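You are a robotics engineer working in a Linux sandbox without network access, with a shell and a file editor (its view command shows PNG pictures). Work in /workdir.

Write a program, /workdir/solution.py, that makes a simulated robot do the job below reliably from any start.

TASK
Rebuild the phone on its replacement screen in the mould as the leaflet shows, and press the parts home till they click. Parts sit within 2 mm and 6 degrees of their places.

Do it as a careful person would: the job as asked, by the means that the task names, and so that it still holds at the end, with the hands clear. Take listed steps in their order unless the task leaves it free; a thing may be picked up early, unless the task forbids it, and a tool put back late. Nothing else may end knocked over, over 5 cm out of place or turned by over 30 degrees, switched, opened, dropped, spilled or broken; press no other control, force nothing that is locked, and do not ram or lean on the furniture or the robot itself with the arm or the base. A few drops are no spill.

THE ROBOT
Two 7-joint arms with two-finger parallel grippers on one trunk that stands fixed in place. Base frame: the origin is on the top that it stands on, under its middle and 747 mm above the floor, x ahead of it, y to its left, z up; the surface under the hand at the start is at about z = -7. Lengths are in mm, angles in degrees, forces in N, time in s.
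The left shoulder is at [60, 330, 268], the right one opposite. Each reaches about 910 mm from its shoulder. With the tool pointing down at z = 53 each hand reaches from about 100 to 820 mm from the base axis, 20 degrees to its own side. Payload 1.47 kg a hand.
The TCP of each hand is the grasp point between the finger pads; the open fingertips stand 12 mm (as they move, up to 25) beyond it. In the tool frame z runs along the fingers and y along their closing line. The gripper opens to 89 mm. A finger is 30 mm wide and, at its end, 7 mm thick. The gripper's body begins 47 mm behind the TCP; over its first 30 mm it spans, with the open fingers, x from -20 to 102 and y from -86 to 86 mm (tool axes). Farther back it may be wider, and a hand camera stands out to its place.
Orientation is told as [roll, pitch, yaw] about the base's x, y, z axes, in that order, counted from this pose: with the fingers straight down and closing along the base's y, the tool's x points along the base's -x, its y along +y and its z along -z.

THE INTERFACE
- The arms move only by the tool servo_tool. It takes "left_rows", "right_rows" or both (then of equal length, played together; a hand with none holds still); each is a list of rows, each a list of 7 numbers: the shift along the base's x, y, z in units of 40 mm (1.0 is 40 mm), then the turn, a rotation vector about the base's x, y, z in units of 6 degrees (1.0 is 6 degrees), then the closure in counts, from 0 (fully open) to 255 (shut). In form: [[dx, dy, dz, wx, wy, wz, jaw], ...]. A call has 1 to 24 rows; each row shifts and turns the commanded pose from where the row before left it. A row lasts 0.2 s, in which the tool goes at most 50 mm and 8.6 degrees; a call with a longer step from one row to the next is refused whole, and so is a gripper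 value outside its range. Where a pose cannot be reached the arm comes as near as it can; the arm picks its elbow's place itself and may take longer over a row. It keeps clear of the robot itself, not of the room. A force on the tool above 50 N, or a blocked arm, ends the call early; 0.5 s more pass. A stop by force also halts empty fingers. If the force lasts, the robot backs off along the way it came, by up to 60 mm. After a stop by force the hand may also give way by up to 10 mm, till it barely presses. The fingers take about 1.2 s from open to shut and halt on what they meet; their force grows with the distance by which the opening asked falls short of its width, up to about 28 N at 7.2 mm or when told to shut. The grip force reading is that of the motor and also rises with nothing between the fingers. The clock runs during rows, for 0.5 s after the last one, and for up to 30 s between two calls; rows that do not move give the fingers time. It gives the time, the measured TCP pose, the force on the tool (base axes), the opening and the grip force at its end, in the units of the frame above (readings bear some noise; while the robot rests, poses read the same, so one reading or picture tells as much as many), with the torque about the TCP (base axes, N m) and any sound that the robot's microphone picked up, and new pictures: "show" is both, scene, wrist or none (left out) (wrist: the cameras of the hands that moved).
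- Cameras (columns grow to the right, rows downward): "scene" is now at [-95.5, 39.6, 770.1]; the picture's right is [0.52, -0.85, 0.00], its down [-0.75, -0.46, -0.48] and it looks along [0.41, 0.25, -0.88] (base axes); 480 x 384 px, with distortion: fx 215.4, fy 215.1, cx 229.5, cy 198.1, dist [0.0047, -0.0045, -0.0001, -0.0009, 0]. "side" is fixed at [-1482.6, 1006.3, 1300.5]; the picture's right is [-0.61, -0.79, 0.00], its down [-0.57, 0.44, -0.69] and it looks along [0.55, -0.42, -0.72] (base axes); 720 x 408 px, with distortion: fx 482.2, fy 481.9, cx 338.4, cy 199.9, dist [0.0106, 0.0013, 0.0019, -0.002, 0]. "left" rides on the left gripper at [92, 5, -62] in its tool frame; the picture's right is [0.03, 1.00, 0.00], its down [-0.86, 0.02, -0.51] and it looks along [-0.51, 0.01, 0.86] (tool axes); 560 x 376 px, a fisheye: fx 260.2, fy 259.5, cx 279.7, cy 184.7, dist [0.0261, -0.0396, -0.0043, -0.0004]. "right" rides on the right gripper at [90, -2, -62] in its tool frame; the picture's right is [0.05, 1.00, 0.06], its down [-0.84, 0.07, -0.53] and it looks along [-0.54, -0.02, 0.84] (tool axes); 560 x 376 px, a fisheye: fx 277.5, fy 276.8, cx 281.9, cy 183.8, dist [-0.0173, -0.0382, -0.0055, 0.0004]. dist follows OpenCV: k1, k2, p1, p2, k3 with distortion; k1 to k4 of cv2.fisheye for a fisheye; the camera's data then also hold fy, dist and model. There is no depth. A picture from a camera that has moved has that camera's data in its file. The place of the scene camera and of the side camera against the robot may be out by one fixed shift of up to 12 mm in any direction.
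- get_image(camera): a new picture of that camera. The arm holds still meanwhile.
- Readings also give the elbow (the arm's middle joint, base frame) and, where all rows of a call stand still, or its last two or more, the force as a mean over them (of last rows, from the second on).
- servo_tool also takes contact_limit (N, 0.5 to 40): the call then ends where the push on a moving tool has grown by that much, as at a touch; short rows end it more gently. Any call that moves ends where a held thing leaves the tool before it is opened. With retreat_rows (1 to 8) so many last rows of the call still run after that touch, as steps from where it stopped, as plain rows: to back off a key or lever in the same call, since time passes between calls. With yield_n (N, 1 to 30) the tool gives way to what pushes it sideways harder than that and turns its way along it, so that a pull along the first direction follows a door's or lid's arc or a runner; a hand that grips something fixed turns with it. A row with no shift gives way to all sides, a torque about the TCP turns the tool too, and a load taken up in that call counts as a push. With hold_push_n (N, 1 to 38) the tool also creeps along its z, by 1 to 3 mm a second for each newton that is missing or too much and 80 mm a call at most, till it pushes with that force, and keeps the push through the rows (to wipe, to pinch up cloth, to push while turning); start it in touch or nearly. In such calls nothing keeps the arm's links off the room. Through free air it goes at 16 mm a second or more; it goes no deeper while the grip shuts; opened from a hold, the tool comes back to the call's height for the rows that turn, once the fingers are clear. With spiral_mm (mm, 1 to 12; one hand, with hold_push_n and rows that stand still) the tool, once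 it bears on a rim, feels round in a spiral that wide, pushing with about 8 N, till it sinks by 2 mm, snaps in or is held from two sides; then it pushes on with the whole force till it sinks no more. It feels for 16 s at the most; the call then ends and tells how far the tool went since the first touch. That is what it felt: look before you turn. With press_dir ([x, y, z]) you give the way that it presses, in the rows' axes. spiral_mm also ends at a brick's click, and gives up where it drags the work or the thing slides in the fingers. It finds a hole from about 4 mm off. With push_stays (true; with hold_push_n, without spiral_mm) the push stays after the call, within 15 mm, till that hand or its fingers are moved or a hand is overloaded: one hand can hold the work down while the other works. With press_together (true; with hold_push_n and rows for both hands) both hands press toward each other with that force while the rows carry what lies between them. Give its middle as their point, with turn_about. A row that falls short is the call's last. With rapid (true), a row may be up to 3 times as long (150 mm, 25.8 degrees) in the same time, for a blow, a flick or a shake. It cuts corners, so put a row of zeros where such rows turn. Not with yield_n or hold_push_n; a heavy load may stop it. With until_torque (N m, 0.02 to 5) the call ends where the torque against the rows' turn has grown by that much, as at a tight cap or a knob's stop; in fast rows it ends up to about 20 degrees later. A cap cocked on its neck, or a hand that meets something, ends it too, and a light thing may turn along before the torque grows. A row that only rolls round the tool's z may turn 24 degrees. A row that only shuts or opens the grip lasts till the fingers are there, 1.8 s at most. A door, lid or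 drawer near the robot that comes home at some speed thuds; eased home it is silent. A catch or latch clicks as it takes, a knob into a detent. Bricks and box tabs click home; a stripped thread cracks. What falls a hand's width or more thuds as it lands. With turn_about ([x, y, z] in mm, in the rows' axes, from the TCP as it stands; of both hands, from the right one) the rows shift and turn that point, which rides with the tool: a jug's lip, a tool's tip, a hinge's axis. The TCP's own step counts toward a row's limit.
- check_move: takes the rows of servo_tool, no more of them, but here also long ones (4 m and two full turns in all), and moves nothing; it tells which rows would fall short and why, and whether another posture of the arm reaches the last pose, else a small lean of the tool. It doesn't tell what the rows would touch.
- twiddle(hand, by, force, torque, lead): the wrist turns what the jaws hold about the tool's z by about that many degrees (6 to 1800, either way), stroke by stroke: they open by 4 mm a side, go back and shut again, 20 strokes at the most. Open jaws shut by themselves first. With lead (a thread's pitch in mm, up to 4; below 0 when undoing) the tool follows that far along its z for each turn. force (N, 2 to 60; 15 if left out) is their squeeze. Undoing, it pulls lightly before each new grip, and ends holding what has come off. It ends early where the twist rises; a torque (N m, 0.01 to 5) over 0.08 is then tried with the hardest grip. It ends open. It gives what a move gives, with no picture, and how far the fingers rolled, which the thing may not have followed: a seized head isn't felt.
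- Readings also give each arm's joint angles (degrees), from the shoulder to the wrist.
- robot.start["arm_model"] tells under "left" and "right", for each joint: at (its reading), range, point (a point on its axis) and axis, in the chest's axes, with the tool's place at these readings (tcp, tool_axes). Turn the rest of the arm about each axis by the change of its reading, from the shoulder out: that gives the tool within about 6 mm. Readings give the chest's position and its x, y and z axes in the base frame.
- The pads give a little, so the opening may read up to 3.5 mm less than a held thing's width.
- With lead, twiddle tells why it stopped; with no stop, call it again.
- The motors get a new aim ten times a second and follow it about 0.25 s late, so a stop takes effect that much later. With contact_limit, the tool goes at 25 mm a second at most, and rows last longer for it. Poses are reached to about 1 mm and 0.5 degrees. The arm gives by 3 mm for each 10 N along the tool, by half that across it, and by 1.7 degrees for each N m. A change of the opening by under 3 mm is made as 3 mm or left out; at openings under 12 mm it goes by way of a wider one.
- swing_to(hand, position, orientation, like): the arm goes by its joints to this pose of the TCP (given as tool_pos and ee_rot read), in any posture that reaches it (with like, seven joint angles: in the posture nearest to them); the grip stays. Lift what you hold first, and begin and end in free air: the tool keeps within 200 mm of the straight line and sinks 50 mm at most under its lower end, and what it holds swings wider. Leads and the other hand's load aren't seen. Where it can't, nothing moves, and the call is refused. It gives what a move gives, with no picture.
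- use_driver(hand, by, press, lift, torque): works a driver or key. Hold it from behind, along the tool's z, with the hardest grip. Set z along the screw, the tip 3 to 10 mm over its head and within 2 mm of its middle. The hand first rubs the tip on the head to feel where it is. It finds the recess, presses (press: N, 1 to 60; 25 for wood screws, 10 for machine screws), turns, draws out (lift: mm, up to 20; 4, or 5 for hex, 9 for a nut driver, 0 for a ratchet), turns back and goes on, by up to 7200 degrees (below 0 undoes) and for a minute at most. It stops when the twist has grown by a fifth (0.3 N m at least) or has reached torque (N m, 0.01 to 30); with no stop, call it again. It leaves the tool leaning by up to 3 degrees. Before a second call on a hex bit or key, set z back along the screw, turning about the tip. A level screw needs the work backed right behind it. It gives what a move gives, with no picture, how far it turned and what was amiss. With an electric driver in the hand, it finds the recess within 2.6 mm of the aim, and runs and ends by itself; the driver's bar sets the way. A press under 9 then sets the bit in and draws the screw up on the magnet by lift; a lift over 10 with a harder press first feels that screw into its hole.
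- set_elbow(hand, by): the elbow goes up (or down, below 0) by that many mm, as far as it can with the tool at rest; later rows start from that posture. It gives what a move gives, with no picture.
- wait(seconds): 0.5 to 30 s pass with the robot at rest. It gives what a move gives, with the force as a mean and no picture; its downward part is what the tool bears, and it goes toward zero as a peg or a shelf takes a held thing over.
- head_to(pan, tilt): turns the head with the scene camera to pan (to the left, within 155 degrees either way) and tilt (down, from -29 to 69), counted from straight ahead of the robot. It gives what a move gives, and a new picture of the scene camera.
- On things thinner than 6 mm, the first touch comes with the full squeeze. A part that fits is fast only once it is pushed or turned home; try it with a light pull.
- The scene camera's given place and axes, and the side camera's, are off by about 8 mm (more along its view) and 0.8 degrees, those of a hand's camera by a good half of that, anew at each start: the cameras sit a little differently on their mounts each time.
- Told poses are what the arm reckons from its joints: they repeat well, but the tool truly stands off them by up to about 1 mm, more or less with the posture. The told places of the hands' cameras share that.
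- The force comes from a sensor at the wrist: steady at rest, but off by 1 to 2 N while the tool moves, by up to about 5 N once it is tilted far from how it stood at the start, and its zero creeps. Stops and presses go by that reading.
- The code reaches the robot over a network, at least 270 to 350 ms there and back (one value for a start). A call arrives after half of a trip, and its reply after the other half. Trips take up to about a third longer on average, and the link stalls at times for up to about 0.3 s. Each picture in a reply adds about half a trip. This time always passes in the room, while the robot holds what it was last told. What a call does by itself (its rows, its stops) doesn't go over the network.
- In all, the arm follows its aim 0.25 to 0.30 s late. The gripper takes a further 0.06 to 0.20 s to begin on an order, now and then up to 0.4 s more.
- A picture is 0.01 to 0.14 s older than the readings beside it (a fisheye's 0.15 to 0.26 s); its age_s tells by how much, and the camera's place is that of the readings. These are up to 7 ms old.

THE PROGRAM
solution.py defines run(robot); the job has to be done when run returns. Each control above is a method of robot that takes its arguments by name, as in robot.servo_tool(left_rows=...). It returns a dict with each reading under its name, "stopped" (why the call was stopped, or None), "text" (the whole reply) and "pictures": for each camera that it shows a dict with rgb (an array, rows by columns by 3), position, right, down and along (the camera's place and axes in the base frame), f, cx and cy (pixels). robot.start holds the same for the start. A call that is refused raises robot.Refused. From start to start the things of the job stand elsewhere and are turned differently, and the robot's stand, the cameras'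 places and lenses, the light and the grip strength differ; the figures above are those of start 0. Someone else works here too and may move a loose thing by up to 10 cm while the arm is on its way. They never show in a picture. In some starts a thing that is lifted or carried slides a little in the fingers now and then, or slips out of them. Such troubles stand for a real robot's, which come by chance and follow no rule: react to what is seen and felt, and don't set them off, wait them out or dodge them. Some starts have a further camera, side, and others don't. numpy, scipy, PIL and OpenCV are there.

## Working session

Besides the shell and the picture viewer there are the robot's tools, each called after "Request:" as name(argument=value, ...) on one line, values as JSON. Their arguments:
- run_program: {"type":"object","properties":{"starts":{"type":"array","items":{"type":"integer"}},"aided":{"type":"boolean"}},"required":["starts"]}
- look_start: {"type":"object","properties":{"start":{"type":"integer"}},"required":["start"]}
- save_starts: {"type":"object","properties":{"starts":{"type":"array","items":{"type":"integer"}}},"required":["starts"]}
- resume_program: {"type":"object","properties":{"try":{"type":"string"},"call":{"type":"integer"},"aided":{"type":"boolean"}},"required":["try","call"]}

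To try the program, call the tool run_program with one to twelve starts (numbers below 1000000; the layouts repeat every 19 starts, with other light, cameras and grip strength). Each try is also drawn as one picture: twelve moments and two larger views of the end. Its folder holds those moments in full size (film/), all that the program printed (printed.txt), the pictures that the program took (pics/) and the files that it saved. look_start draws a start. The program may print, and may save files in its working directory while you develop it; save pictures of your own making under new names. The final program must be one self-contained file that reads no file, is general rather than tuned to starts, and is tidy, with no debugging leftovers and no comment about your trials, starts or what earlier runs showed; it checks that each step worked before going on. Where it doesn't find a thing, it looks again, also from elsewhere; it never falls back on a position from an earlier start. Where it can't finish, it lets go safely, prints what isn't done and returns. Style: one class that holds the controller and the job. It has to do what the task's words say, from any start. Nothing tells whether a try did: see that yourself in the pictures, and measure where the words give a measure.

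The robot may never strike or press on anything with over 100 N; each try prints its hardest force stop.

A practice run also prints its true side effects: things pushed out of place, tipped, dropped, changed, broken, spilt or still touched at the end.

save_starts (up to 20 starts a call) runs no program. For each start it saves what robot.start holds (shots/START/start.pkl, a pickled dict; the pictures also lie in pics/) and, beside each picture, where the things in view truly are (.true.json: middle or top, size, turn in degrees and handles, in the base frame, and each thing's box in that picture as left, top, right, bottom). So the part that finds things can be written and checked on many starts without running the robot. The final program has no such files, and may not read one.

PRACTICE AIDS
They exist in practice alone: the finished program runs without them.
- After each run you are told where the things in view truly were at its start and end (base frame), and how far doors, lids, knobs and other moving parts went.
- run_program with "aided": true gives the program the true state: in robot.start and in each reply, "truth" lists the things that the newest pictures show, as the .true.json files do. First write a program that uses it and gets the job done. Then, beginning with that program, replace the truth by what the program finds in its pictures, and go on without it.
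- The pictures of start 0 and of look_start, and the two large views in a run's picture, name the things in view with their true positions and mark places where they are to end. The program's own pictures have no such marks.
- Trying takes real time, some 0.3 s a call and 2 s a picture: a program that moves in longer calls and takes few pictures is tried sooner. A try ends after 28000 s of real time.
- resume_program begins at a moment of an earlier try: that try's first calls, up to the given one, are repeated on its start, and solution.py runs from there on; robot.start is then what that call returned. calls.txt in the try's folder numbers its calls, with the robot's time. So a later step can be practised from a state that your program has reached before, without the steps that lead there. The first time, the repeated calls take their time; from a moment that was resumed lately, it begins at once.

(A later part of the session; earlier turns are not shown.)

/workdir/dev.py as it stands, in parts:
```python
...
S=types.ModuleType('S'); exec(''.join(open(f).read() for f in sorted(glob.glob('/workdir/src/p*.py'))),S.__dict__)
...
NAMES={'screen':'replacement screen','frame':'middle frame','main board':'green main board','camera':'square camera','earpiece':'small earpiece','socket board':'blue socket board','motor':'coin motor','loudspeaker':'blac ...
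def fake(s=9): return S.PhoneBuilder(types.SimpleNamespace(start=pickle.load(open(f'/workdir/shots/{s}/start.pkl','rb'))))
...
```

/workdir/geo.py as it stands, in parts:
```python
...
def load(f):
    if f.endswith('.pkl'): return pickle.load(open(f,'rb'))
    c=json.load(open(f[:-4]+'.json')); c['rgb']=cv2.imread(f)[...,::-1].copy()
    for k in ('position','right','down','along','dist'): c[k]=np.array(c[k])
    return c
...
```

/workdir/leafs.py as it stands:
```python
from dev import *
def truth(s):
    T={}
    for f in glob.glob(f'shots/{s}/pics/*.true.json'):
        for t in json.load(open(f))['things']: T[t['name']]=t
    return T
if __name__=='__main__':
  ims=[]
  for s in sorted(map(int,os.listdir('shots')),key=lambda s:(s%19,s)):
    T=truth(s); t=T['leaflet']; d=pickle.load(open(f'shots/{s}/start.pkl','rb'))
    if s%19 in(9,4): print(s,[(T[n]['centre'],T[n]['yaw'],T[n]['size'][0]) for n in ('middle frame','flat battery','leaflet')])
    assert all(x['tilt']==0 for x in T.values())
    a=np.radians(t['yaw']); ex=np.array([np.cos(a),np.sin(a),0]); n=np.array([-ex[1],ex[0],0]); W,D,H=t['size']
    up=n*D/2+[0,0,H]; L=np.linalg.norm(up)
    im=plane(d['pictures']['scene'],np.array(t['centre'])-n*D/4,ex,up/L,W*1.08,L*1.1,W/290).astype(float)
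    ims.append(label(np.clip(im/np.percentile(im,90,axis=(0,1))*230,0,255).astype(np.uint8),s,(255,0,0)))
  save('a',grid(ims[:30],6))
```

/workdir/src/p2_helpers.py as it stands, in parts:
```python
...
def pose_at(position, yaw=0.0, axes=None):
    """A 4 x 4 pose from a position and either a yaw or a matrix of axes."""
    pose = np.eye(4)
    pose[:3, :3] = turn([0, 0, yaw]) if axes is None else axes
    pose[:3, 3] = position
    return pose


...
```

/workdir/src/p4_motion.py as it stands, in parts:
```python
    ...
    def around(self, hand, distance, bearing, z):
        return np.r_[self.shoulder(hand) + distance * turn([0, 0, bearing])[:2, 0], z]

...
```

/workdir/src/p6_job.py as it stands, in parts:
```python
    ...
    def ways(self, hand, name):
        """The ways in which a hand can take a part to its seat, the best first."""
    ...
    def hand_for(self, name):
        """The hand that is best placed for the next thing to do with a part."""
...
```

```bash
                    for hold, (pitch, roll) in islice((h for h in holds if self.strain(hand, turned @ h[0]) < np.inf), 2):
                        take = turned @ hold
                        put, fall = self.release_pose(hand, name, hold, width)
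                        tips = self.fingertips(take, width, 6.0)
                        crowding = sum(min(3.0, self.overlap(tips, self.model(other), pose))
                                       for other, pose in self.places.items() if other != name)
                        if self.backdrop(hand, place):
                            crowding += min(4.0, self.overlap(tips, *self.backdrop(hand, place)))
                        key = (name, hand, rank, spin)
                        cost = (rank + abs(pitch) / 4 + abs(roll) / 2 + fall / 2 + 3 * crowding + 6 * flimsy + parking
                                + self.strain(hand, take) + self.strain(hand, put) + 2 * self.tried.count(key))
                        found.append(SimpleNamespace(cost=cost, key=key, grip=hold, take=take, put=put, width=width,
                                                     note=(rank, flip, spin, pitch, roll, round(float(fall), 1), round(crowding, 1)),  # DEV
                                                     ))
        return sorted((way for way in found if way.cost < np.inf), key=lambda way: way.cost)

    def over(self, hand, tool, opening, height):
        """A pose shifted up or down till the fingertips are at a height over the pad."""
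        return raised(tool, self.mould[hand][2, 3] + height - self.fingertips(tool, opening)[:, 2].min())

    def choose_way(self, hand, name):
        """The best way to take a part that the arm says it can go."""
        for way in self.ways(hand, name)[:16]:
            start, end = (self.over(hand, pose, way.width, CARRY) for pose in (way.take, way.put))
            there, back = self.route(hand, start, 0), self.route(hand, end, 0, start)
            poses = there[::len(there) // 8 + 1] + [start, way.take, start] + back[::len(back) // 10 + 1] + [end, way.put]
            reply = self.robot.check_move(**{hand + "_rows": self.rows_to(hand, poses)})
            if "would fall short" not in reply["text"]:
                print("  way", hand, way.note, round(way.cost, 1), "r", round(self.polar(hand, way.take[:3, 3])[0]), round(self.polar(hand, way.put[:3, 3])[0]))  # DEV
                return way
            print("  no way", way.note, len(poses), reply["text"][:200])  # DEV
            self.tried.append(way.key)
        raise RuntimeError(f"the {hand} hand cannot take the {name} to its seat")

    # ---- Handling a part ----

    def offset(self, hand, name):
        """How a part lies against its seat: a shift and a rotation vector in the seat's axes."""
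        step = np.linalg.inv(self.seat(hand, name)) @ self.places[name]
        yaw = yaw_of(step)
        return between(np.eye(4), step @ pose_at((0, 0, 0), wrap(yaw, SYMMETRY.get(name, 360)) - yaw))

    def at_seat(self, hand, name):
        offset = self.offset(hand, name)
        return np.hypot(*offset[:2]) < 4 and abs(offset[5]) < 15 and np.hypot(*offset[3:5]) < 25

    def pick(self, hand, name, way):
        """Takes a part up, and gives the tool's pose in the part's axes."""
        place = way.take @ np.linalg.inv(way.grip)
        opening = max(way.width + 8, 15.0)
        self.jaws(hand, opening)
        above = self.over(hand, way.take, opening, HOVER if place[2, 3] < self.mould[hand][2, 3] else CARRY + 5)
        shot = self.look(hand, above)
        match = self.fit([shot], self.model(name), place, (0.5, 0.5, 0.01, 0.01, 0.01, 0.5), (2, 1),
                         self.backdrop(hand, place))
        print("  last look", round(match.likeness, 2), round(match.visible, 2), between(place, match.pose).round(2)[[0, 1, 5]], end=" ")  # DEV
        self.record("pre", name, [shot], guess=place, pose=match.pose, likeness=match.likeness)  # DEV
        if match.likeness < 0.4 or np.abs(between(place, match.pose)).max() > 2.5:
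            raise RuntimeError(f"the {name} has been moved")
        self.tried.append(way.key)
        touched = self.feel(hand, raised(way.take, 7), 3.0) or self.feel(hand, way.take)
        short = self.tool(hand)[2, 3] - way.take[2, 3]
        if touched and short > 8:
            raise RuntimeError(f"something is in the way of the {name}")
        if touched:
            self.play(hand, [self.pushed(hand, self.tool(hand), 1.5)] * 2)
        self.jaws(hand, 0)
        self.play(hand, [self.aim[hand]] * 2)
        grip = np.linalg.inv(place) @ self.tool(hand)
        print("grip", touched, between(way.take, self.tool(hand)).round(2)[:3], round(way.width, 1), self.opening(hand), self.force(hand))  # DEV
        if not -4 < self.opening(hand) - way.width < 2.5:
            raise RuntimeError(f"the fingers missed the {name}")
        slip = between(way.grip, grip)
        return moved(way.grip, slip * (1, 0, 1, 0, 1, 0))

    def bring(self, hand, name, grip, width):
        """Carries a part low over the work till it hangs over its seat, and takes a picture of it there."""
        put = self.release_pose(hand, name, grip, width)[0]
        start, end = (self.over(hand, pose, width, CARRY) for pose in (self.aim[hand], put))
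        hover = self.over(hand, put, width, HOVER)
        poses = self.line(self.aim[hand], start, 6.0) + [start]
        poses += self.crossing(hand, start, end, self.wrist_now(hand), 25.0) + [end] + self.line(end, hover, 4.0)
        arrived = self.play(hand, poses + [hover] * 4, show="wrist")
        self.places[name] = self.tool(hand) @ np.linalg.inv(grip)
        if not arrived or self.opening(hand) < width - 4:
            self.places[name][2, 3] = self.mould[hand][2, 3] + PEDESTAL
            raise RuntimeError(f"the {name} did not get to the mould")
        return self.make_shot(hand, self.reading["pictures"][hand], self.tool(hand), self.opening(hand))

    def lay_in(self, hand, name, shot, width):
        """Measures a held part and its seat in one picture, lowers the part and lets go of it."""
        guess = self.places[name]
        self.measure_phone(hand, [self.without(shot, name, guess)])
        along = np.abs(guess[:3, :3].T @ shot.tool[:3, :3])
        match = self.settle_fit([shot], name, guess, (*(along @ (2.0, 0.3, 0.3)), 0.7), self.backdrop(hand, guess),
                                tilt=(along @ (1.0, 6.0, 0.0))[:2])
        slid = np.abs(between(guess, match.pose)[:3]).max() > 0.9
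        part = match.pose if match.likeness > (0.4 if slid else LIKE) else guess
        print("  held", round(match.likeness, 2), round(match.visible, 2), between(guess, match.pose).round(2), "phone", between(np.eye(4), self.phone).round(2)[[0, 1, 5]], end=" ")  # DEV
        self.record("held", name, [shot], guess=guess, pose=match.pose, likeness=match.likeness)  # DEV
        grip = np.linalg.inv(part) @ shot.tool
        put, fall = self.release_pose(hand, name, grip, width)
        goal = raised(put, 0.5)
        aim = goal.copy()
        for _ in range(5):
            touched = self.feel(hand, raised(aim, max(3.0, self.aim[hand][2, 3] - aim[2, 3])), 3.0) or self.feel(hand, aim, 1.5)
            error = self.tool(hand)[:2, 3] - goal[:2, 3]
            if touched or np.linalg.norm(error) < 0.3:
                break
            aim[:2, 3] -= error / 2
        print("put", _, touched, (self.tool(hand) - goal)[:3, 3].round(2), "fall", round(fall, 1))  # DEV
        self.let_go(hand)
        self.places[name] = raised(self.seat(hand, name), 1.0)

    def let_go(self, hand):
        """Opens the fingers just enough to free what they hold, and lifts them clear."""
        self.jaws(hand, max(self.opening(hand) + 7, 14.0))
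        self.lift_clear(hand)

    def lift_clear(self, hand):
        above = self.over(hand, self.aim[hand], self.opening(hand), CARRY + 5)
        if above[2, 3] > self.aim[hand][2, 3]:
            self.play(hand, self.line(self.aim[hand], above, 6.0))

    def pushed(self, hand, pose, depth):
        """A pose aimed into the work, and a little toward the shoulder, as a loaded arm creeps outward."""
        inward = unit(self.shoulder(hand) - pose[:2, 3])
        return pose_at(np.r_[0.3 * inward, -1] * depth) @ pose

    def press_pose(self, hand, name):
        yaw, x, y = PRESSES.get(name, (0, 0, 0))
        poses = [self.seat(hand, name) @ pose_at((x * self.scale, y * self.scale, self.tip_length(0)), yaw + flip)
                 for flip in (0, 180)]
        return min(poses, key=lambda pose: self.strain(hand, pose))

    def touch_top(self, hand, name, spot):
        """Sets the shut fingers on a part, and gives the force that they read in free air."""
        self.jaws(hand, 0)
        self.travel(hand, self.over(hand, spot, 0, HOVER + 4))
        rest = self.force(hand)
        if not self.feel(hand, raised(spot, -3)):
            raise RuntimeError(f"the fingers do not feel the {name}")
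        print("  touch", round(self.tool(hand)[2, 3] - spot[2, 3], 2), end=" ")  # DEV
        return rest

    def nudge(self, hand, name):
        """Slides a part that lies a little off into its seat, with the fingers resting on its top."""
        seat, spot, offset = self.seat(hand, name), self.press_pose(hand, name), self.offset(hand, name)
        self.touch_top(hand, name, seat @ pose_at((*offset[:2], 0), offset[5]) @ np.linalg.inv(seat) @ spot)
        start = self.pushed(hand, self.tool(hand), 1.5)
        end = self.pushed(hand, raised(spot, self.tool(hand)[2, 3] - spot[2, 3]), 2.0)
        self.play(hand, [start] * 2 + self.line(start, end, 1.0) + [end] * 2)
        print("nudged", between(spot, self.tool(hand)).round(2), self.force(hand))  # DEV
        self.lift_clear(hand)
        self.places[name] = raised(seat, 1.0)

    def press(self, hand, name, limit):
        """Presses a part straight down, harder step by step, till it clicks or the force is at a limit."""
        spot = self.press_pose(hand, name)
        rest = self.touch_top(hand, name, spot)
        touch = self.tool(hand)
        for _ in range(16):
            push = self.force(hand) - rest
            if self.clicked or push[2] > limit:
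                break
            step = float(np.clip((limit + 2 - push[2]) / 2.6, 1.0, 2.0))
            if not self.play(hand, [pose_at((*0.15 * push[:2], 0)) @ self.pushed(hand, self.aim[hand], step)] * 2):
                break
        print("pressed", (self.force(hand) - rest).round(), (self.tool(hand) - spot)[:3, 3].round(2), self.clicked)  # DEV
        self.play(hand, self.line(self.aim[hand], raised(touch, 2), 3.0))
        self.lift_clear(hand)

    def recover(self, hand):
        """Sets down whatever a hand still holds, and lifts the hand clear."""
        if self.jaw[hand] == 255 and self.opening(hand) > 3:
            if self.force(hand)[2] < 4:
                self.feel(hand, self.over(hand, self.aim[hand], self.opening(hand), MAT), 2.0)
            self.let_go(hand)
        self.lift_clear(hand)

    # ---- The job ----

    def hand_for(self, name):
        """The hand that is best placed for the next thing to do with a part."""
        def cost(hand):
            if self.at_seat(self.working, name):
                effort = self.strain(hand, self.press_pose(hand, name))
            else:
                effort = min((way.cost for way in self.ways(hand, name)), default=np.inf)
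            return effort + 1.5 * (hand != self.working), self.polar(hand, self.places[name][:3, 3])[0]
        return min(HANDS, key=cost)

    def advance(self, name, pressed):
        """Looks at a part and does the next thing that it needs. Gives the name of that step."""
        if name not in self.places:
            self.look_round(name)
        hand = self.hand_for(name)
        if not self.locate(hand, name):
            return "looked"
        if not self.at_seat(hand, name):
            self.clicked = False
            way = self.choose_way(hand, name)
            grip = self.pick(hand, name, way)
            self.lay_in(hand, name, self.bring(hand, name, grip, way.width), way.width)
            return "laid in"
        offset = self.offset(hand, name)
        print("  offset", offset.round(2), "phone", between(np.eye(4), self.phone).round(2)[[0, 1, 5]])  # DEV
        shift = np.hypot(*offset[:2]) + abs(np.radians(offset[5])) * np.abs(self.model(name).corners).max() / 2
        home = shift < 1.5 and offset[2] < 1.0 and np.hypot(*offset[3:5]) < 5
        if home and (self.clicked or (pressed and name in UNCLIPPED)):
            return "home"
        if shift > (0.6 if pressed else 1.1) and not self.clicked:
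            self.nudge(hand, name)
            return "nudged"
        self.press(hand, name, LIGHT_PRESS if name in UNCLIPPED else FULL_PRESS)
        return "pressed"

    def install(self, name):
        """Works on one part till it is seen to sit in its place."""
        step, self.clicked = None, False
        print("==", name, self.reading["clock"])  # DEV
        for _ in range(9):
            try:
                step = self.advance(name, step == "pressed")
            except RuntimeError as setback:
                print(f"Trying again: {setback}.")
                self.recover(self.working)
                step = None
            if step == "home":
                self.seated.append(name)
                del self.places[name]
                return
        self.seated.append(name); self.places.pop(name, None); print("!!!!! NOT SEATED", name); return  # DEV
        raise RuntimeError(f"the {name} would not go home")

    def build(self):
        try:
            for hand in HANDS:
                self.park(hand)
            self.find_mould()
            for hand in sorted(HANDS, key=lambda hand: abs(self.polar(hand, self.mould[hand][:3, 3])[0] - 450)):
                self.calibrate(hand)
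                if np.allclose(self.mount[OTHER[hand]], np.eye(4)):
                    self.mould[OTHER[hand]] = self.mould[hand].copy()
            self.survey(ORDER, [(x, 0) for x in (-370, -200, 200, 370)])
            for name in ORDER:
                self.install(name)
        except (RuntimeError, self.robot.Refused) as setback:
            print(f"Stopped: {setback}. Not done: {', '.join(name for name in ORDER if name not in self.seated)}.")
            if self.mould:
                self.recover(self.working)
        self.park(self.working)
        print("END", self.reading["clock"], self.seated)  # DEV


def run(robot):
    np.set_printoptions(suppress=True, linewidth=200, legacy="1.25")  # DEV
    PhoneBuilder(robot).build()
E
python3 - <<'E'
p='/workdir/src/p0_head.py'; s=open(p).read()
s=s.replace("from types import","from itertools import islice\nfrom types import"); open(p,'w').write(s)
p='/workdir/src/p4_motion.py'; s=open(p).read()
s=s.replace('''        """Keeps the readings and the sounds of a reply."""
        self.reading = reply
''','''        """Keeps the readings of a reply, and whether a clip was heard."""
        self.reading = reply
        self.clicked |= any(sound in str(reply.get("heard")) for sound in ("snap", "click"))
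'''); open(p,'w').write(s)
p='/workdir/src/p2_helpers.py'; s=open(p).read()
s=s.replace("        self.tried = []\n","        self.tried = []\n        self.clicked = False\n"); open(p,'w').write(s)
p='/workdir/src/p1_models.py'; s=open(p).read()
s=s.replace('''        ("brass", -5.35, 5.35, -5.35, 5.35, 0, 2, 0.5),
        ("grey", -5.35, 5.35, -5.35, 5.35, 2, 4, 0.5),
        ("pad", -3.7, 3.7, -3.7, 3.7, 4, 5, 3.7),
        ("lens", -2.2, 2.2, -2.2, 2.2, 5, 5, 2.2),''','''        ("brass", -5.35, 5.35, -5.35, 5.35, 0, 1.2, 0.5),
        ("grey", -5.35, 5.35, -5.35, 5.35, 1.2, 3.2, 0.5),
        ("pad", -3.7, 3.7, -3.7, 3.7, 3.2, 4.4, 3.7),
        ("lens", -2.2, 2.2, -2.2, 2.2, 4.4, 4.4, 2.2),'''); open(p,'w').write(s)
E
./build.sh; python3 -c "import numpy; print(numpy.__version__)"; python3 -m pyflakes solution.py 2>&1 | head
```

```text
/dev/vda        252G  1.9G   80G   3% /
057_right.json
057_right.png
058_right.json
058_right.png
060_right.json
060_right.png
065_right.json
065_right.png
{"position": [214.2, -212.7, 134.5], "right": [-0.4561, 0.8898, -0.0118], "down": [0.731, 0.3822, 0.5652], "along": [0.5075, 0.2491, -0.8249], "f": 263.0, "cx": 296.8, "cy": 181.4, "fy": 262.3, "dist": [0.016, -0.0471, 0.0011, 0.001], "model": "fisheye", "age_s": 0.175}1 3.9 s servo_tool
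2 5.1 s swing_to
3 10.6 s servo_tool
4 15.7 s servo_tool
5 17.7 s swing_to
6 22.1 s servo_tool
7 27.9 s servo_tool
8 31.0 s servo_tool
9 34.3 s servo_tool
10 38.0 s servo_tool
11 41.6 s servo_tool
12 45.3 s servo_tool
13 48.5 s servo_tool
14 54.1 s servo_tool
15 59.8 s servo_tool
16 63.6 s servo_tool
17 70.0 s servo_tool
18 71.5 s servo_tool
19 73.8 s servo_tool
20 77.7 s servo_tool
21 80.9 s servo_tool
22 84.6 s servo_tool
23 88.3 s servo_tool
24 91.9 s servo_tool
25 95.2 s servo_tool
26 100.3 s servo_tool
27 104.2 s servo_tool
28 107.5 s servo_tool
29 113.2 s servo_tool
302.3.5
python3.13: No module named pyflakes
```

```bash
cd /workdir && cat > t6.py <<'E'
from leafs import *
MM=pickle.load(open('moulds.pkl','rb'))
for s in map(int,sys.argv[1:]):
    T=truth(s); B=fake(s); B.mould={h:MM[s].copy() for h in S.HANDS}; B.scale=T['middle frame']['size'][0]/120
    for h in S.HANDS: B.aim[h]=S.pose_at(B.around(h,300,0,470))
    B.places={k:S.pose_at([*T[n]['centre'][:2],MM[s][2,3]-6.5],T[n]['yaw']) for k,n in NAMES.items() if n in T}
    o=[]; t=time.time()
    for n in S.ORDER:
        if n in B.places:
            h=B.hand_for(n); B.working=h; w=B.ways(h,n)
            o.append('%s %s '%(n[:4],h[0])+('%.0f %s'%(w[0].cost,' '.join('%g'%v for v in w[0].note)) if w else 'NONE'))
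            del B.places[n]
        B.seated.append(n)
    print(s,'%.0fs'%(time.time()-t),' | '.join(o))
E
python3 t6.py $(seq 0 18)
```

```text
0 2s scre l 0 0 0 0 0 0 0 0 | fram l 0 0 0 0 0 0 0 0 | main l 3 0 180 0 0 0 5.6 0 | came l 2 0 0 90 0 0 4.3 0 | earp l 2 0 180 0 0 0 4.2 0 | sock l 3 0 180 0 0 0 5.6 0 | moto l 2 0 180 30 0 0 4.2 0 | loud l 1 0 0 0 0 0 2.5 0 | batt l 0 0 180 0 0 0 0.9 0 | shie l 2 0 180 0 0 0 3.6 0 | cove l 0 0 0 0 0 0 0 0
1 1s scre l 1 0 180 0 0 0 0 0 | fram l 0 0 180 0 0 0 0 0 | main r 3 0 180 0 0 0 5.5 0 | came r 2 0 0 180 0 0 4.2 0 | earp r 2 0 180 0 0 0 4.1 0 | sock r 3 0 180 0 0 0 5.5 0 | moto r 2 0 180 0 0 0 4.1 0 | loud r 1 0 0 0 0 0 2.5 0 | batt r 0 0 0 0 0 0 0.9 0 | shie r 3 1 0 0 0 0 3.2 0 | cove l 5 0 180 0 -8 4 0 0
2 2s scre r 1 0 0 0 0 0 0 0 | fram r 1 0 0 0 0 0 0 0 | main r 3 1 180 0 0 0 4 0 | came r 2 0 0 90 0 0 4.3 0 | earp r 2 0 180 0 0 0 4.2 0 | sock r 3 0 180 0 0 0 5.6 0 | moto r 2 0 180 0 0 0 4.2 0 | loud r 2 0 180 0 0 0 2.5 0 | batt r 1 0 180 0 0 0 0.9 0 | shie r 2 0 180 0 0 0 3.6 0 | cove r 1 0 0 0 0 0 0 0
3 2s scre l 1 0 0 0 0 0 0 0 | fram l 2 0 180 0 0 0 0 0 | main l 3 0 0 0 0 0 5.7 0 | came l 2 0 0 90 0 0 4.4 0 | earp l 2 0 180 0 0 0 4.3 0 | sock l 3 0 180 0 0 0 5.7 0 | moto l 2 0 180 90 0 0 4.3 0 | loud l 1 0 180 0 0 0 2.5 0 | batt l 1 0 180 0 0 0 0.9 0 | shie l 3 0 180 0 0 0 3.7 0 | cove l 1 0 0 0 0 0 0 0
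4 2s scre l 0 0 180 0 0 0 0 0 | fram l 2 0 0 0 0 0 0 0 | main l 3 0 180 0 0 0 5.7 0 | came r 2 0 0 0 0 0 4.4 0 | earp r 3 0 180 0 0 0 4.3 0 | sock r 5 0 180 0 -4 0 6.1 0 | moto r 2 0 180 60 0 0 4.3 0 | loud r 3 0 0 0 0 0 2.5 0 | batt r 0 0 0 0 0 0 0.9 0 | shie r 2 0 180 0 0 0 3.6 0 | cove l 1 0 180 0 0 0 0 0
5 1s scre l 0 0 0 0 0 0 0 0 | fram l 0 0 180 0 0 0 0 0 | main l 3 0 180 0 0 0 5.6 0 | came l 2 0 0 0 0 0 4.3 0 | sock l 4 1 0 0 0 0 5.6 0 | loud l 1 0 180 0 0 0 2.5 0 | batt l 0 0 0 0 0 0 0.9 0 | shie l 2 0 180 0 0 0 3.6 0 | cove l 0 0 0 0 0 0 0 0
6 1s scre l 0 0 0 0 0 0 0 0 | fram l 0 0 0 0 0 0 0 0 | main l 3 0 0 0 0 0 5.7 0 | came l 3 0 0 0 0 0 4.4 0 | sock l 3 0 180 0 0 0 5.7 0 | moto l 2 0 180 90 0 0 4.3 0 | loud l 1 0 0 0 0 0 2.5 0 | batt l 0 0 180 0 0 0 0.9 0 | shie l 3 1 180 0 0 0 3.2 0 | cove l 0 0 0 0 0 0 0 0
7 2s scre l 1 0 0 0 0 0 0 0 | fram l 0 0 0 0 0 0 0 0 | main l 3 0 180 0 0 0 5.5 0 | came l 2 0 180 0 0 0 4.2 0 | earp l 2 0 180 0 0 0 4.1 0 | sock l 3 0 180 0 0 0 5.5 0 | moto l 4 0 180 240 0 0 4.1 0 | loud l 1 0 0 0 0 0 2.5 0 | batt l 0 0 180 0 0 0 0.9 0 | shie l 2 0 180 0 0 0 3.6 0 | cove l 0 0 0 0 0 0 0 0
8 2s scre l 4 0 180 0 0 0 4.3 0 | fram l 4 0 0 0 0 0 4.9 0 | main l 6 1 180 0 0 0 4.8 0 | came l 3 0 0 90 0 0 4.2 0 | earp l 4 0 180 180 0 0 5.2 0 | sock l 5 0 180 0 0 0 7.3 0 | moto l 5 0 180 0 0 0 6.5 0 | loud l 4 0 0 0 0 0 5 0 | batt l 4 0 0 0 0 0 4.5 0 | shie l 3 0 180 0 0 0 4.2 0 | cove l 4 0 180 0 0 0 4.3 0
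9 2s scre l 1 0 180 0 0 0 0 0 | fram l 0 0 180 0 0 0 0 0 | main l 3 0 180 0 0 0 5.5 0 | came r 2 0 0 0 0 0 4.2 0 | earp r 5 0 180 0 -8 0 3.4 0 | sock r 4 0 0 0 -4 0 4.5 0 | moto r 5 0 180 30 0 -4 3.9 0 | loud r 1 0 0 0 0 0 2.5 0 | batt r 0 0 0 0 0 0 0.9 0 | shie r 2 0 180 0 0 0 3.6 0 | cove l 1 0 180 0 0 0 0 0
10 1s scre l 1 0 180 0 0 0 0 0 | fram l 0 0 180 0 0 0 0 0 | main r 3 0 0 0 0 0 5.5 0 | came r 8 0 180 90 -16 0 4.2 0 | earp r 7 0 180 0 -16 0 4.4 0 | sock r 5 0 180 0 -4 0 6 0 | moto r 2 0 180 60 0 0 4.1 0 | loud r 2 1 180 0 0 0 2.5 0 | batt r 1 0 0 0 0 0 0.9 0 | shie r 2 0 0 0 0 0 3.6 0 | cove r 4 0 0 0 0 0 0 0
11 2s scre l 4 0 180 0 0 0 3.7 0 | fram l 4 0 0 0 0 0 4.4 0 | main l 5 1 180 0 0 0 4.5 0 | came l 3 0 0 180 0 0 4.3 0 | earp l 4 0 180 180 0 0 5.1 0 | sock l 6 1 0 0 0 0 7.7 0 | moto l 4 0 180 0 0 0 6.1 0 | loud l 4 0 0 0 0 0 4.5 0 | batt l 3 0 0 0 0 0 4.1 0 | shie l 4 0 180 0 0 0 4.2 0 | cove l 4 0 0 0 0 0 3.7 0
12 2s scre l 3 1 0 0 0 0 0 0 | fram l 0 0 180 0 0 0 0 0 | main l 3 0 180 0 0 0 5.7 0 | came r 8 0 0 90 -16 0 6.1 0 | earp r 6 0 180 180 -12 0 3.9 0 | sock r 3 0 180 0 0 0 5.7 0 | moto r 2 0 0 0 0 0 4.3 0 | loud r 3 1 0 0 0 0 2.5 0 | batt r 0 0 0 0 0 0 0.9 0 | shie r 2 0 180 0 0 0 3.6 0 | cove l 2 0 180 0 -4 0 0 0
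13 2s scre l 7 0 180 0 0 0 7.9 0 | fram l 6 0 180 0 0 0 7.9 0 | main l 5 1 0 0 0 0 4.2 0 | came l 3 0 180 270 0 0 4.4 0 | earp l 4 0 180 180 0 0 4.3 0 | sock l 6 0 180 0 0 0 8 0 | moto l 6 1 0 90 0 0 6.5 0 | loud l 5 1 180 0 0 0 4.9 0 | batt l 4 0 180 0 0 0 6.1 0 | shie l 4 0 180 0 0 0 3.8 0 | cove l 6 0 0 0 0 0 7.9 0
14 1s scre l 1 0 180 0 0 0 0 0 | fram l 0 0 180 0 0 0 0 0 | main r 3 0 0 0 0 0 5.5 0 | came r 2 0 0 0 0 0 4.2 0 | earp r 3 0 180 0 0 0 4.1 0 | sock r 4 0 0 0 0 0 5.5 0 | moto r 2 0 180 30 0 0 4.1 0 | loud r 2 0 0 0 0 0 2.5 0 | batt r 0 0 0 0 0 0 0.9 0 | shie r 3 1 0 0 0 0 3.2 0 | cove r 3 0 180 0 0 0 0 0
15 2s scre l 0 0 180 0 0 0 0 0 | fram l 0 0 180 0 0 0 0 0 | main r 3 0 0 0 0 0 5.6 0 | came r 2 0 0 0 0 0 4.3 0 | earp r 3 0 180 0 0 0 4.2 0 | sock r 3 0 180 0 0 0 5.6 0 | moto r 5 0 180 90 0 -4 3.9 0 | loud r 1 0 0 0 0 0 2.5 0 | batt r 1 0 0 0 0 0 0.9 0 | shie r 2 0 180 0 0 0 3.6 0 | cove l 0 0 180 0 0 0 0 0
16 2s scre l 1 0 0 0 0 0 0 0 | fram l 1 0 180 0 0 0 0 0 | main l 3 0 180 0 0 0 5.6 0 | came r 2 0 0 180 0 0 4.3 0 | earp r 5 0 180 0 -8 0 3.4 0 | sock r 3 0 0 0 0 0 5.6 0 | moto r 5 0 180 210 0 -4 3.6 0 | loud r 4 1 0 0 -4 0 1.4 0 | batt r 0 0 0 0 0 0 0.9 0 | shie r 2 0 0 0 0 0 3.6 0 | cove l 1 0 180 0 0 0 0 0
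17 1s scre l 1 0 0 0 0 0 0 0 | fram l 2 0 0 0 0 0 0 0 | main l 3 0 180 0 0 0 5.7 0 | came l 2 0 0 0 0 0 4.4 0 | earp l 2 0 180 180 0 0 4.3 0 | sock l 4 0 180 0 0 0 5.7 0 | loud l 2 0 0 0 0 0 2.5 0 | batt l 1 0 0 0 0 0 0.9 0 | shie l 3 0 180 0 0 0 3.7 0 | cove l 1 0 180 0 0 0 0 0
18 2s scre l 3 1 180 0 0 0 0 0 | fram l 0 0 180 0 0 0 0 0 | main l 9 1 0 0 -16 0 5.9 0 | came l 8 0 180 270 -20 0 4.4 0 | earp l 2 0 0 0 0 0 4.2 0 | sock l 3 0 180 0 0 0 5.6 0 | moto l 2 0 180 150 0 0 4.2 0 | loud l 1 0 180 0 0 0 2.5 0 | batt l 2 0 180 0 0 0 0.9 0 | shie l 9 0 180 0 -20 0 6 0 | cove r 3 0 180 0 -4 0 0 0
```

Request:
run_program(starts=[9], aided=true)

```text
start 9: the program ran to its end; ended at 1163 s after 533 calls; force stops 0; side effects: none; picture: runs/025_start9/film.png
truly, at the start (base frame, mm): replacement screen middle [357.0, 187.0, 11.0], turned 38.0 degrees; small earpiece middle [220.0, -326.0, 12.0], turned -82.0 degrees; coin motor middle [217.0, -382.0, 12.0], turned -84.0 degrees; middle frame middle [310.0, 268.0, 12.0], turned -134.0 degrees; green main board middle [313.0, -304.0, 11.0], turned -95.0 degrees; square camera middle [304.0, -399.0, 13.0], turned -93.0 degrees; blue socket board middle [222.0, -269.0, 11.0], turned 85.0 degrees; black loudspeaker middle [228.0, -203.0, 12.0], turned -89.0 degrees; flat battery middle [319.0, -217.0, 12.0], turned 86.0 degrees; steel shield middle [309.0, -351.0, 11.0], turned -94.0 degrees; blue rear cover middle [248.0, 343.0, 9.0], turned 34.0 degrees; leaflet middle [544.0, -41.0, 128.0], turned -90.0 degrees
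truly, at the end (base frame, mm): replacement screen middle [289.0, -5.0, 18.0], turned -88.0 degrees; small earpiece middle [220.0, -326.0, 12.0], turned -82.0 degrees; coin motor middle [217.0, -382.0, 12.0], turned -84.0 degrees; middle frame middle [289.0, -5.0, 21.0], turned -88.0 degrees; green main board middle [291.0, -44.0, 22.0], turned -87.0 degrees; square camera middle [304.0, -399.0, 13.0], turned -93.0 degrees; blue socket board middle [222.0, -269.0, 11.0], turned 85.0 degrees; black loudspeaker middle [228.0, -203.0, 12.0], turned -89.0 degrees; flat battery middle [319.0, -217.0, 12.0], turned 86.0 degrees; steel shield middle [290.0, -38.0, 24.0], turned -88.0 degrees; blue rear cover middle [289.0, -5.0, 25.0], turned -88.0 degrees
w 5: the arm would meet the robot's body; short by 2.0 mm and 7.0 degrees; another posture of the a
  no way (0, 0, 0, 0, 0, 0.0, 0) 18 left hand would fall short: row 2, 3, 4, 5, 6, 7, 8, 9, 10, 11, 12, 13, 14, 15, 16, 17, 18 (row 2: the arm would meet the robot's body; short by 6.0 mm and 11.0 degrees; another posture of the arm rea
  no way (1, 180, 0, 0, -4, 0.0, 0) 22 left hand would fall short: row 2, 3, 4, 5, 6, 7, 8, 9, 10, 11, 12, 13, 14, 15, 16, 17, 18, 19, 20, 21, 22 (row 2: the arm would meet the robot's body; short by 8.0 mm and 17.0 degrees; another postur
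  no way (2, 180, 0, 0, 4, 0.0, 0) 22 left hand would fall short: row 8, 9, 10, 11, 12, 13, 14, 15, 16, 17, 18, 19, 20, 21, 22 (row 8: the arm would meet the robot's body; short by 2.0 mm and 7.0 degrees; another posture of the arm reache
  no way (2, 0, 0, 0, 0, 0.0, 0) 18 left hand would fall short: row 7 (row 7: the arm would meet the robot's body; short by 16.0 mm and 0.0 degrees; another posture of the arm reaches the last pose)
  no way (0, 0, 0, 0, 4, 0.0, 0) 18 left hand would fall short: row 6, 7, 8 (row 6: the arm would meet the robot's body; short by 4.0 mm and 7.0 degrees; another posture of the arm reaches the last pose)
  no way (1, 0, 0, 4, 0, 0.0, 0) 18 left hand would fall short: row 2, 3, 4, 5, 6, 7, 8, 9, 10, 11, 12, 13, 14, 15, 16, 17, 18 (row 2: the arm would meet the robot's body; short by 11.0 mm and 15.0 degrees; another posture of the arm re
  no way (1, 0, 0, 0, 4, 0.0, 0) 18 left hand would fall short: row 2, 3, 4, 5, 6, 7, 8, 9, 10, 11, 12, 13, 14, 15, 16, 17, 18 (row 2: the arm would meet the robot's body; short by 5.0 mm and 7.0 degrees; another posture of the arm reac
  way left (2, 0, 0, 0, 4, 0.0, 0) 6.5 r 205 420
  last look 0.73 1.0 [0.17 0.28 0.01] grip False [0.03 0.09 0.49] 55.9 56.0 [-0.6 -0.1  0.5]
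  held 0.71 0.98 [-0.17  0.19 -0.61  0.   -0.   -0.34] phone [0.25 0.31 0.16] put 0 True [0.68 0.36 3.83] fall 0.0
 locate cover left [0.75, 0.46, 0.75, 0.7, 0.16, 0.13] off guess [-0.3  0.4 -0.2  0.  -0.  -0.2] z 6.1
  offset [-0.13  0.33  0.8  -0.   -0.   -0.32] phone [0.25 0.31 0.16]
  touch 6.05      | 1142.6 heard: snap
pressed [-2.  0. 15.] [-0.2   0.77  4.45] True
 locate cover left [0.76, 0.48] off guess [ 0.1 -0.1 -1.1  0.   0.   0.1] z 5.04
  offset [-0.07  0.51 -0.25 -0.   -0.   -0.01] phone [ 0.32 -0.03 -0.07]
END 1162.6 ['screen', 'frame', 'main board', 'camera', 'earpiece', 'socket board', 'motor', 'loudspeaker', 'battery', 'shield', 'cover']
```

```bash
cd /workdir && grep -v "no way" runs/025_start9/printed.txt | cut -c1-330 | head -120
```

```text
scene [300. -15.  15.] -87 0.9
cal left [0.91, 0.88, 0.88, 0.86, 0.89, 0.88] [288.47  -4.55  16.62] -87.87 [ 1.41  4.74 -4.03 -0.37  0.01 -0.07] 0.9791 0.79
     | 61.7 left hand out of reach, approached as far as the arm can: row 9 (row 9: the arm would meet the robot's body; short by 27.0 mm and 5.0 degrees)
cal right [0.87, 0.86, 0.88, 0.89, 0.9, 0.84] [288.23  -4.19  16.31] -87.36 [-7.3  -4.   -7.53 -0.39 -0.05 -0.47] 0.9802 0.8
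survey {'frame': (0.93, 310, 269, -134), 'main board': (0.85, 312, -303, -95), 'camera': (0.86, 151, -388, 0), 'earpiece': (0.89, 219, -326, 94), 'motor': (0.91, 217, -382, 0), 'loudspeaker': (0.97, 229, -203, -89), 'shield': (0.96, 309, -350, -93), 'cover': (0.67, 215, -337, -93), 'screen': (0.92, 356, 188, 37), 'battery': (0.9
== screen 176.7
 locate screen right [0.88, 0.45] off guess [-0.1 -0.6 -1.2  0.  -0.   0.5] z -7.36
  way right (0, 0, 0, 0, 0, 0.0, 0.0) 1.5 r 597 398
  last look 0.85 1.0 [-0.18  0.31  0.03] grip False [ 0.16 -1.03  0.64] 55.9 56.0 [-0.3  0.3  1.7]
  held 0.73 0.98 [-0.64  0.41 -0.19 -0.   -0.    0.37] phone [0. 0. 0.] put 4 False [ 0.17 -0.2   0.62] fall 0.0
 locate screen right [0.82, 0.21] off guess [ 0.9  0.1 -1.2 -0.   0.  -0.1] z -0.06
  offset [ 0.41  0.31 -0.06 -0.    0.   -0.11] phone [0. 0. 0.]
  touch 2.58 pressed [-1. -2.  9.] [ 0.19 -0.91  2.38] False
 locate screen right [0.81, 0.2] off guess [-0.3  0.1 -0.2 -0.   0.  -0.1] z -0.08
  offset [ 0.25  0.44 -0.08 -0.    0.   -0.17] phone [0. 0. 0.]
== frame 299.1
 locate frame right [0.87, 0.22] off guess [ 0.2  0.6 -1.2  0.   0.   0.5] z -7.15
  way right (0, 0, 0, 0, 0, 0.0, 0.0) 0.0 r 649 397
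  last look 0.87 1.0 [-0.    0.33 -0.06] grip False [ 0.28  0.02 -0.03] 55.9 56.0 [-0.2  0.1  0.5]
  held 0.79 0.98 [ 0.07  0.11 -0.13  0.   -0.    0.1 ] phone [0. 0. 0.] put 0 True [-0.32 -0.48  1.58] fall 0.0
 locate frame right [0.86, 0.35] off guess [ 0.3 -0.3  0.3  0.   0.   0.2] z 3.35
  offset [ 0.26 -0.13  1.3   0.    0.    0.17] phone [0. 0. 0.]
  touch 3.6      | 374.6 heard: snap
pressed [-1. -2. 20.] [0.31 0.23 2.  ] True
 locate frame right [0.86, 0.34] off guess [-0.3  0.4 -1.1  0.   0.  -0.1] z 2.23
  offset [0.08 0.21 0.17 0.   0.   0.11] phone [0. 0. 0.]
== main board 388.0
 locate main board right [0.75, 0.03, 0.36, 0.75, 0.75, 0.22] off guess [-0.1  0.3 -1.4 -0.   0.   0.4] z -7.25
  way right (0, 0, 0, 0, 0, 5.5, 0.0) 2.8 r 257 378
  last look 0.83 1.0 [0.41 0.13 0.22] grip False [-0.07 -2.2   0.47] 50.0 50.5 [ 0.2 -0.1  0.5]
  held 0.77 0.95 [ 1.22 -0.04  0.09  0.   -0.    0.06] phone [ 0.18  0.08 -0.01] put 1 True [-0.5   0.05  0.8 ] fall 5.2
 locate main board right [0.77, 0.05] off guess [ 0.4 -0.3  0.1 -0.  -0.  -0.1] z 4.23
  offset [ 0.35  0.01  0.99 -0.   -0.   -0.11] phone [0.05 0.02 0.06]
  touch 4.51      | 459.8 heard: snap
pressed [-1. -1. 16.] [0.97 1.24 2.91] True
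 locate main board right [0.81, 0.13] off guess [-0.6  0.2 -1.3  0.   0.  -0.1] z 2.8
  offset [-0.08  0.12 -0.43 -0.   -0.   -0.16] phone [-0.07  0.07  0.08]
== camera 472.9
 locate camera right [0.42, 0.06, 0.68, 0.48, 0.52] off guess [ 33.   84.1 -13.6   0.   -0.   83.2] z -19.89
 locate camera right [0.65, 0.04, 0.69, 0.6, 0.0] off guess [ 28.   50.9   0.    0.    0.  -85.1] z -19.86
 locate camera right [0.67, -0.18, -0.02, 0.53, 0.67] off guess [-0.9  0.9 -1.1 -0.   0.   2.1] z -20.92
Trying again: the right hand cannot take the camera to its seat.
 locate camera right [0.66, 0.51, 0.67, -0.16, -0.01] off guess [ 0.2  0.1  0.5 -0.   0.  -0.2] z -20.45
Trying again: the right hand cannot take the camera to its seat.
 locate camera right [0.67, -0.18, 0.0, 0.51, 0.67] off guess [-0.2 -0.2 -0.3 -0.   0.   0.1] z -20.72
Trying again: the right hand cannot take the camera to its seat.
 locate camera right [0.67, 0.49, 0.62, -0.17, -0.05] off guess [-0.2 -0.2 -0.4 -0.   0.  -0.4] z -21.1
Trying again: the right hand cannot take the camera to its seat.
 locate camera right [0.66, -0.16, -0.05, 0.44, 0.62] off guess [ 0.4  0.5  0.8 -0.   0.   0.2] z -20.35
Trying again: the right hand cannot take the camera to its seat.
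 locate camera right [0.66, 0.52, 0.67, -0.19, 0.0] off guess [ 0.1 -0.1 -0.1 -0.   0.  -0.1] z -20.49
Trying again: the right hand cannot take the camera to its seat.
 locate camera right [0.67, -0.16, 0.01, 0.52, 0.63] off guess [-0.1 -0.1  0.1 -0.   0.   0.4] z -20.43
Trying again: the right hand cannot take the camera to its seat.
!!!!! NOT SEATED camera
== earpiece 595.9
 locate earpiece right [0.86] off guess [ 0.3 -0.5 -0.7 -0.  -0.   4.6] z -6.96
Trying again: the right hand cannot take the earpiece to its seat.
 locate earpiece left [0.86] off guess [ 0.2 -0.1  0.4  0.   0.  -0.8] z -7.12
Trying again: the left hand cannot take the earpiece to its seat.
     | 640.4 left hand out of reach, approached as far as the arm can: row 3 (row 3: the arm would meet the other arm; short by 18.0 mm and 0.0 degrees)
     | 641.5 left hand out of reach, approached as far as the arm can: row 1 (row 1: the arm would meet the other arm; short by 19.0 mm and 0.0 degrees)
 locate earpiece right [0.87] off guess [-0.3 -0.2 -0.5 -0.  -0.   0.6] z -7.06
Trying again: the right hand cannot take the earpiece to its seat.
 locate earpiece right [0.87] off guess [ 0.1  0.1 -0.2 -0.  -0.   0.5] z -7.23
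Trying again: the right hand cannot take the earpiece to its seat.
     | 687.0 left hand out of reach, approached as far as the arm can: row 2 (row 2: the arm would meet the robot's body; short by 37.0 mm and 4.0 degrees)
Trying again: the left hand did not get to its goal: None.
     | 688.1 left hand out of reach, approached as far as the arm can: row 1 (row 1: the arm would meet the robot's body; short by 38.0 mm and 4.0 degrees)
Trying again: the left hand did not get to its goal: None.
     | 689.2 left hand out of reach, approached as far as the arm can: row 1 (row 1: the arm would meet the robot's body; short by 38.0 mm and 4.0 degrees)
Trying again: the left hand did not get to its goal: None.
     | 690.3 left hand out of reach, approached as far as the arm can: row 1 (row 1: the arm would meet the robot's body; short by 38.0 mm and 4.0 degrees)
Trying again: the left hand did not get to its goal: None.
     | 691.5 left hand out of reach, approached as far as the arm can: row 1 (row 1: the arm would meet the robot's body; short by 38.0 mm and 4.0 degrees)
Trying again: the left hand did not get to its goal: None.
!!!!! NOT SEATED earpiece
== socket board 691.5
     | 692.5 left hand out of reach, approached as far as the arm can: row 1 (row 1: the arm would meet the robot's body; short by 37.0 mm and 4.0 degrees)
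Trying again: the left hand did not get to its goal: None.
     | 693.7 left hand out of reach, approached as far as the arm can: row 1 (row 1: the arm would meet the robot's body; short by 37.0 mm and 4.0 degrees)
Trying again: the left hand did not get to its goal: None.
     | 694.8 left hand out of reach, approached as far as the arm can: row 1 (row 1: the arm would meet the robot's body; short by 37.0 mm and 4.0 degrees)
Trying again: the left hand did not get to its goal: None.
     | 695.9 left hand out of reach, approached as far as the arm can: row 1 (row 1: the arm would meet the robot's body; short by 37.0 mm and 4.0 degrees)
Trying again: the left hand did not get to its goal: None.
     | 697.1 left hand out of reach, approached as far as the arm can: row 1 (row 1: the arm would meet the robot's body; short by 37.0 mm and 4.0 degrees)
Trying again: the left hand did not get to its goal: None.
     | 698.2 left hand out of reach, approached as far as the arm can: row 1 (row 1: the arm would meet the robot's body; short by 37.0 mm and 4.0 degrees)
Trying again: the left hand did not get to its goal: None.
     | 699.3 left hand out of reach, approached as far as the arm can: row 1 (row 1: the arm would meet the robot's body; short by 37.0 mm and 4.0 degrees)
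Trying again: the left hand did not get to its goal: None.
     | 700.5 left hand out of reach, approached as far as the arm can: row 1 (row 1: the arm would meet the robot's body; short by 37.0 mm and 4.0 degrees)
Trying again: the left hand did not get to its goal: None.
     | 701.6 left hand out of reach, approached as far as the arm can: row 1 (row 1: the arm would meet the robot's body; short by 37.0 mm and 4.0 degrees)
Trying again: the left hand did not get to its goal: None.
!!!!! NOT SEATED socket board
== motor 701.6
 locate motor right [0.89] off guess [ 0.1  0.  -1.4  0.  -0.   1.7] z -7.68
Trying again: the right hand cannot take the motor to its seat.
 locate motor right [0.89] off guess [-0.1  0.  -0.2  0.  -0.   0.6] z -7.92
Trying again: the right hand cannot take the motor to its seat.
 locate motor right [0.88] off guess [ 0.1  0.2  0.3  0.  -0.  -0.1] z -7.58
Trying again: the right hand cannot take the motor to its seat.
 locate motor right [0.88] off guess [-0.1 -0.1 -0.   0.  -0.   0.6] z -7.6
Trying again: the right hand cannot take the motor to its seat.
 locate motor right [0.89] off guess [ 0.1  0.   0.   0.  -0.  -0.3] z -7.6
Trying again: the right hand cannot take the motor to its seat.
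 locate motor right [0.88] off guess [ 0.1  0.1 -0.1  0.  -0.   0.6] z -7.67
Trying again: the right hand cannot take the motor to its seat.
     | 817.7 left hand out of reach, approached as far as the arm can: row 2 (row 2: the arm would meet the robot's body; short by 38.0 mm and 4.0 degrees)
Trying again: the left hand did not get to its goal: None.
     | 819.1 left hand out of reach, approached as far as the arm can: row 1 (row 1: the arm would meet the robot's body; short by 38.0 mm and 4.0 degrees)
Trying again: the left hand did not get to its goal: None.
     | 820.5 left hand out of reach, approached as far as the arm can: row 1 (row 1: the arm would meet the robot's body; short by 38.0 mm and 4.0 degrees)
Trying again: the left hand did not get to its goal: None.
!!!!! NOT SEATED motor
== loudspeaker 820.5
     | 821.6 left hand out of reach, approached as far as the arm can: row 1 (row 1: the arm would meet the robot's body; short by 38.0 mm and 4.0 degrees)
Trying again: the left hand did not get to its goal: None.
```

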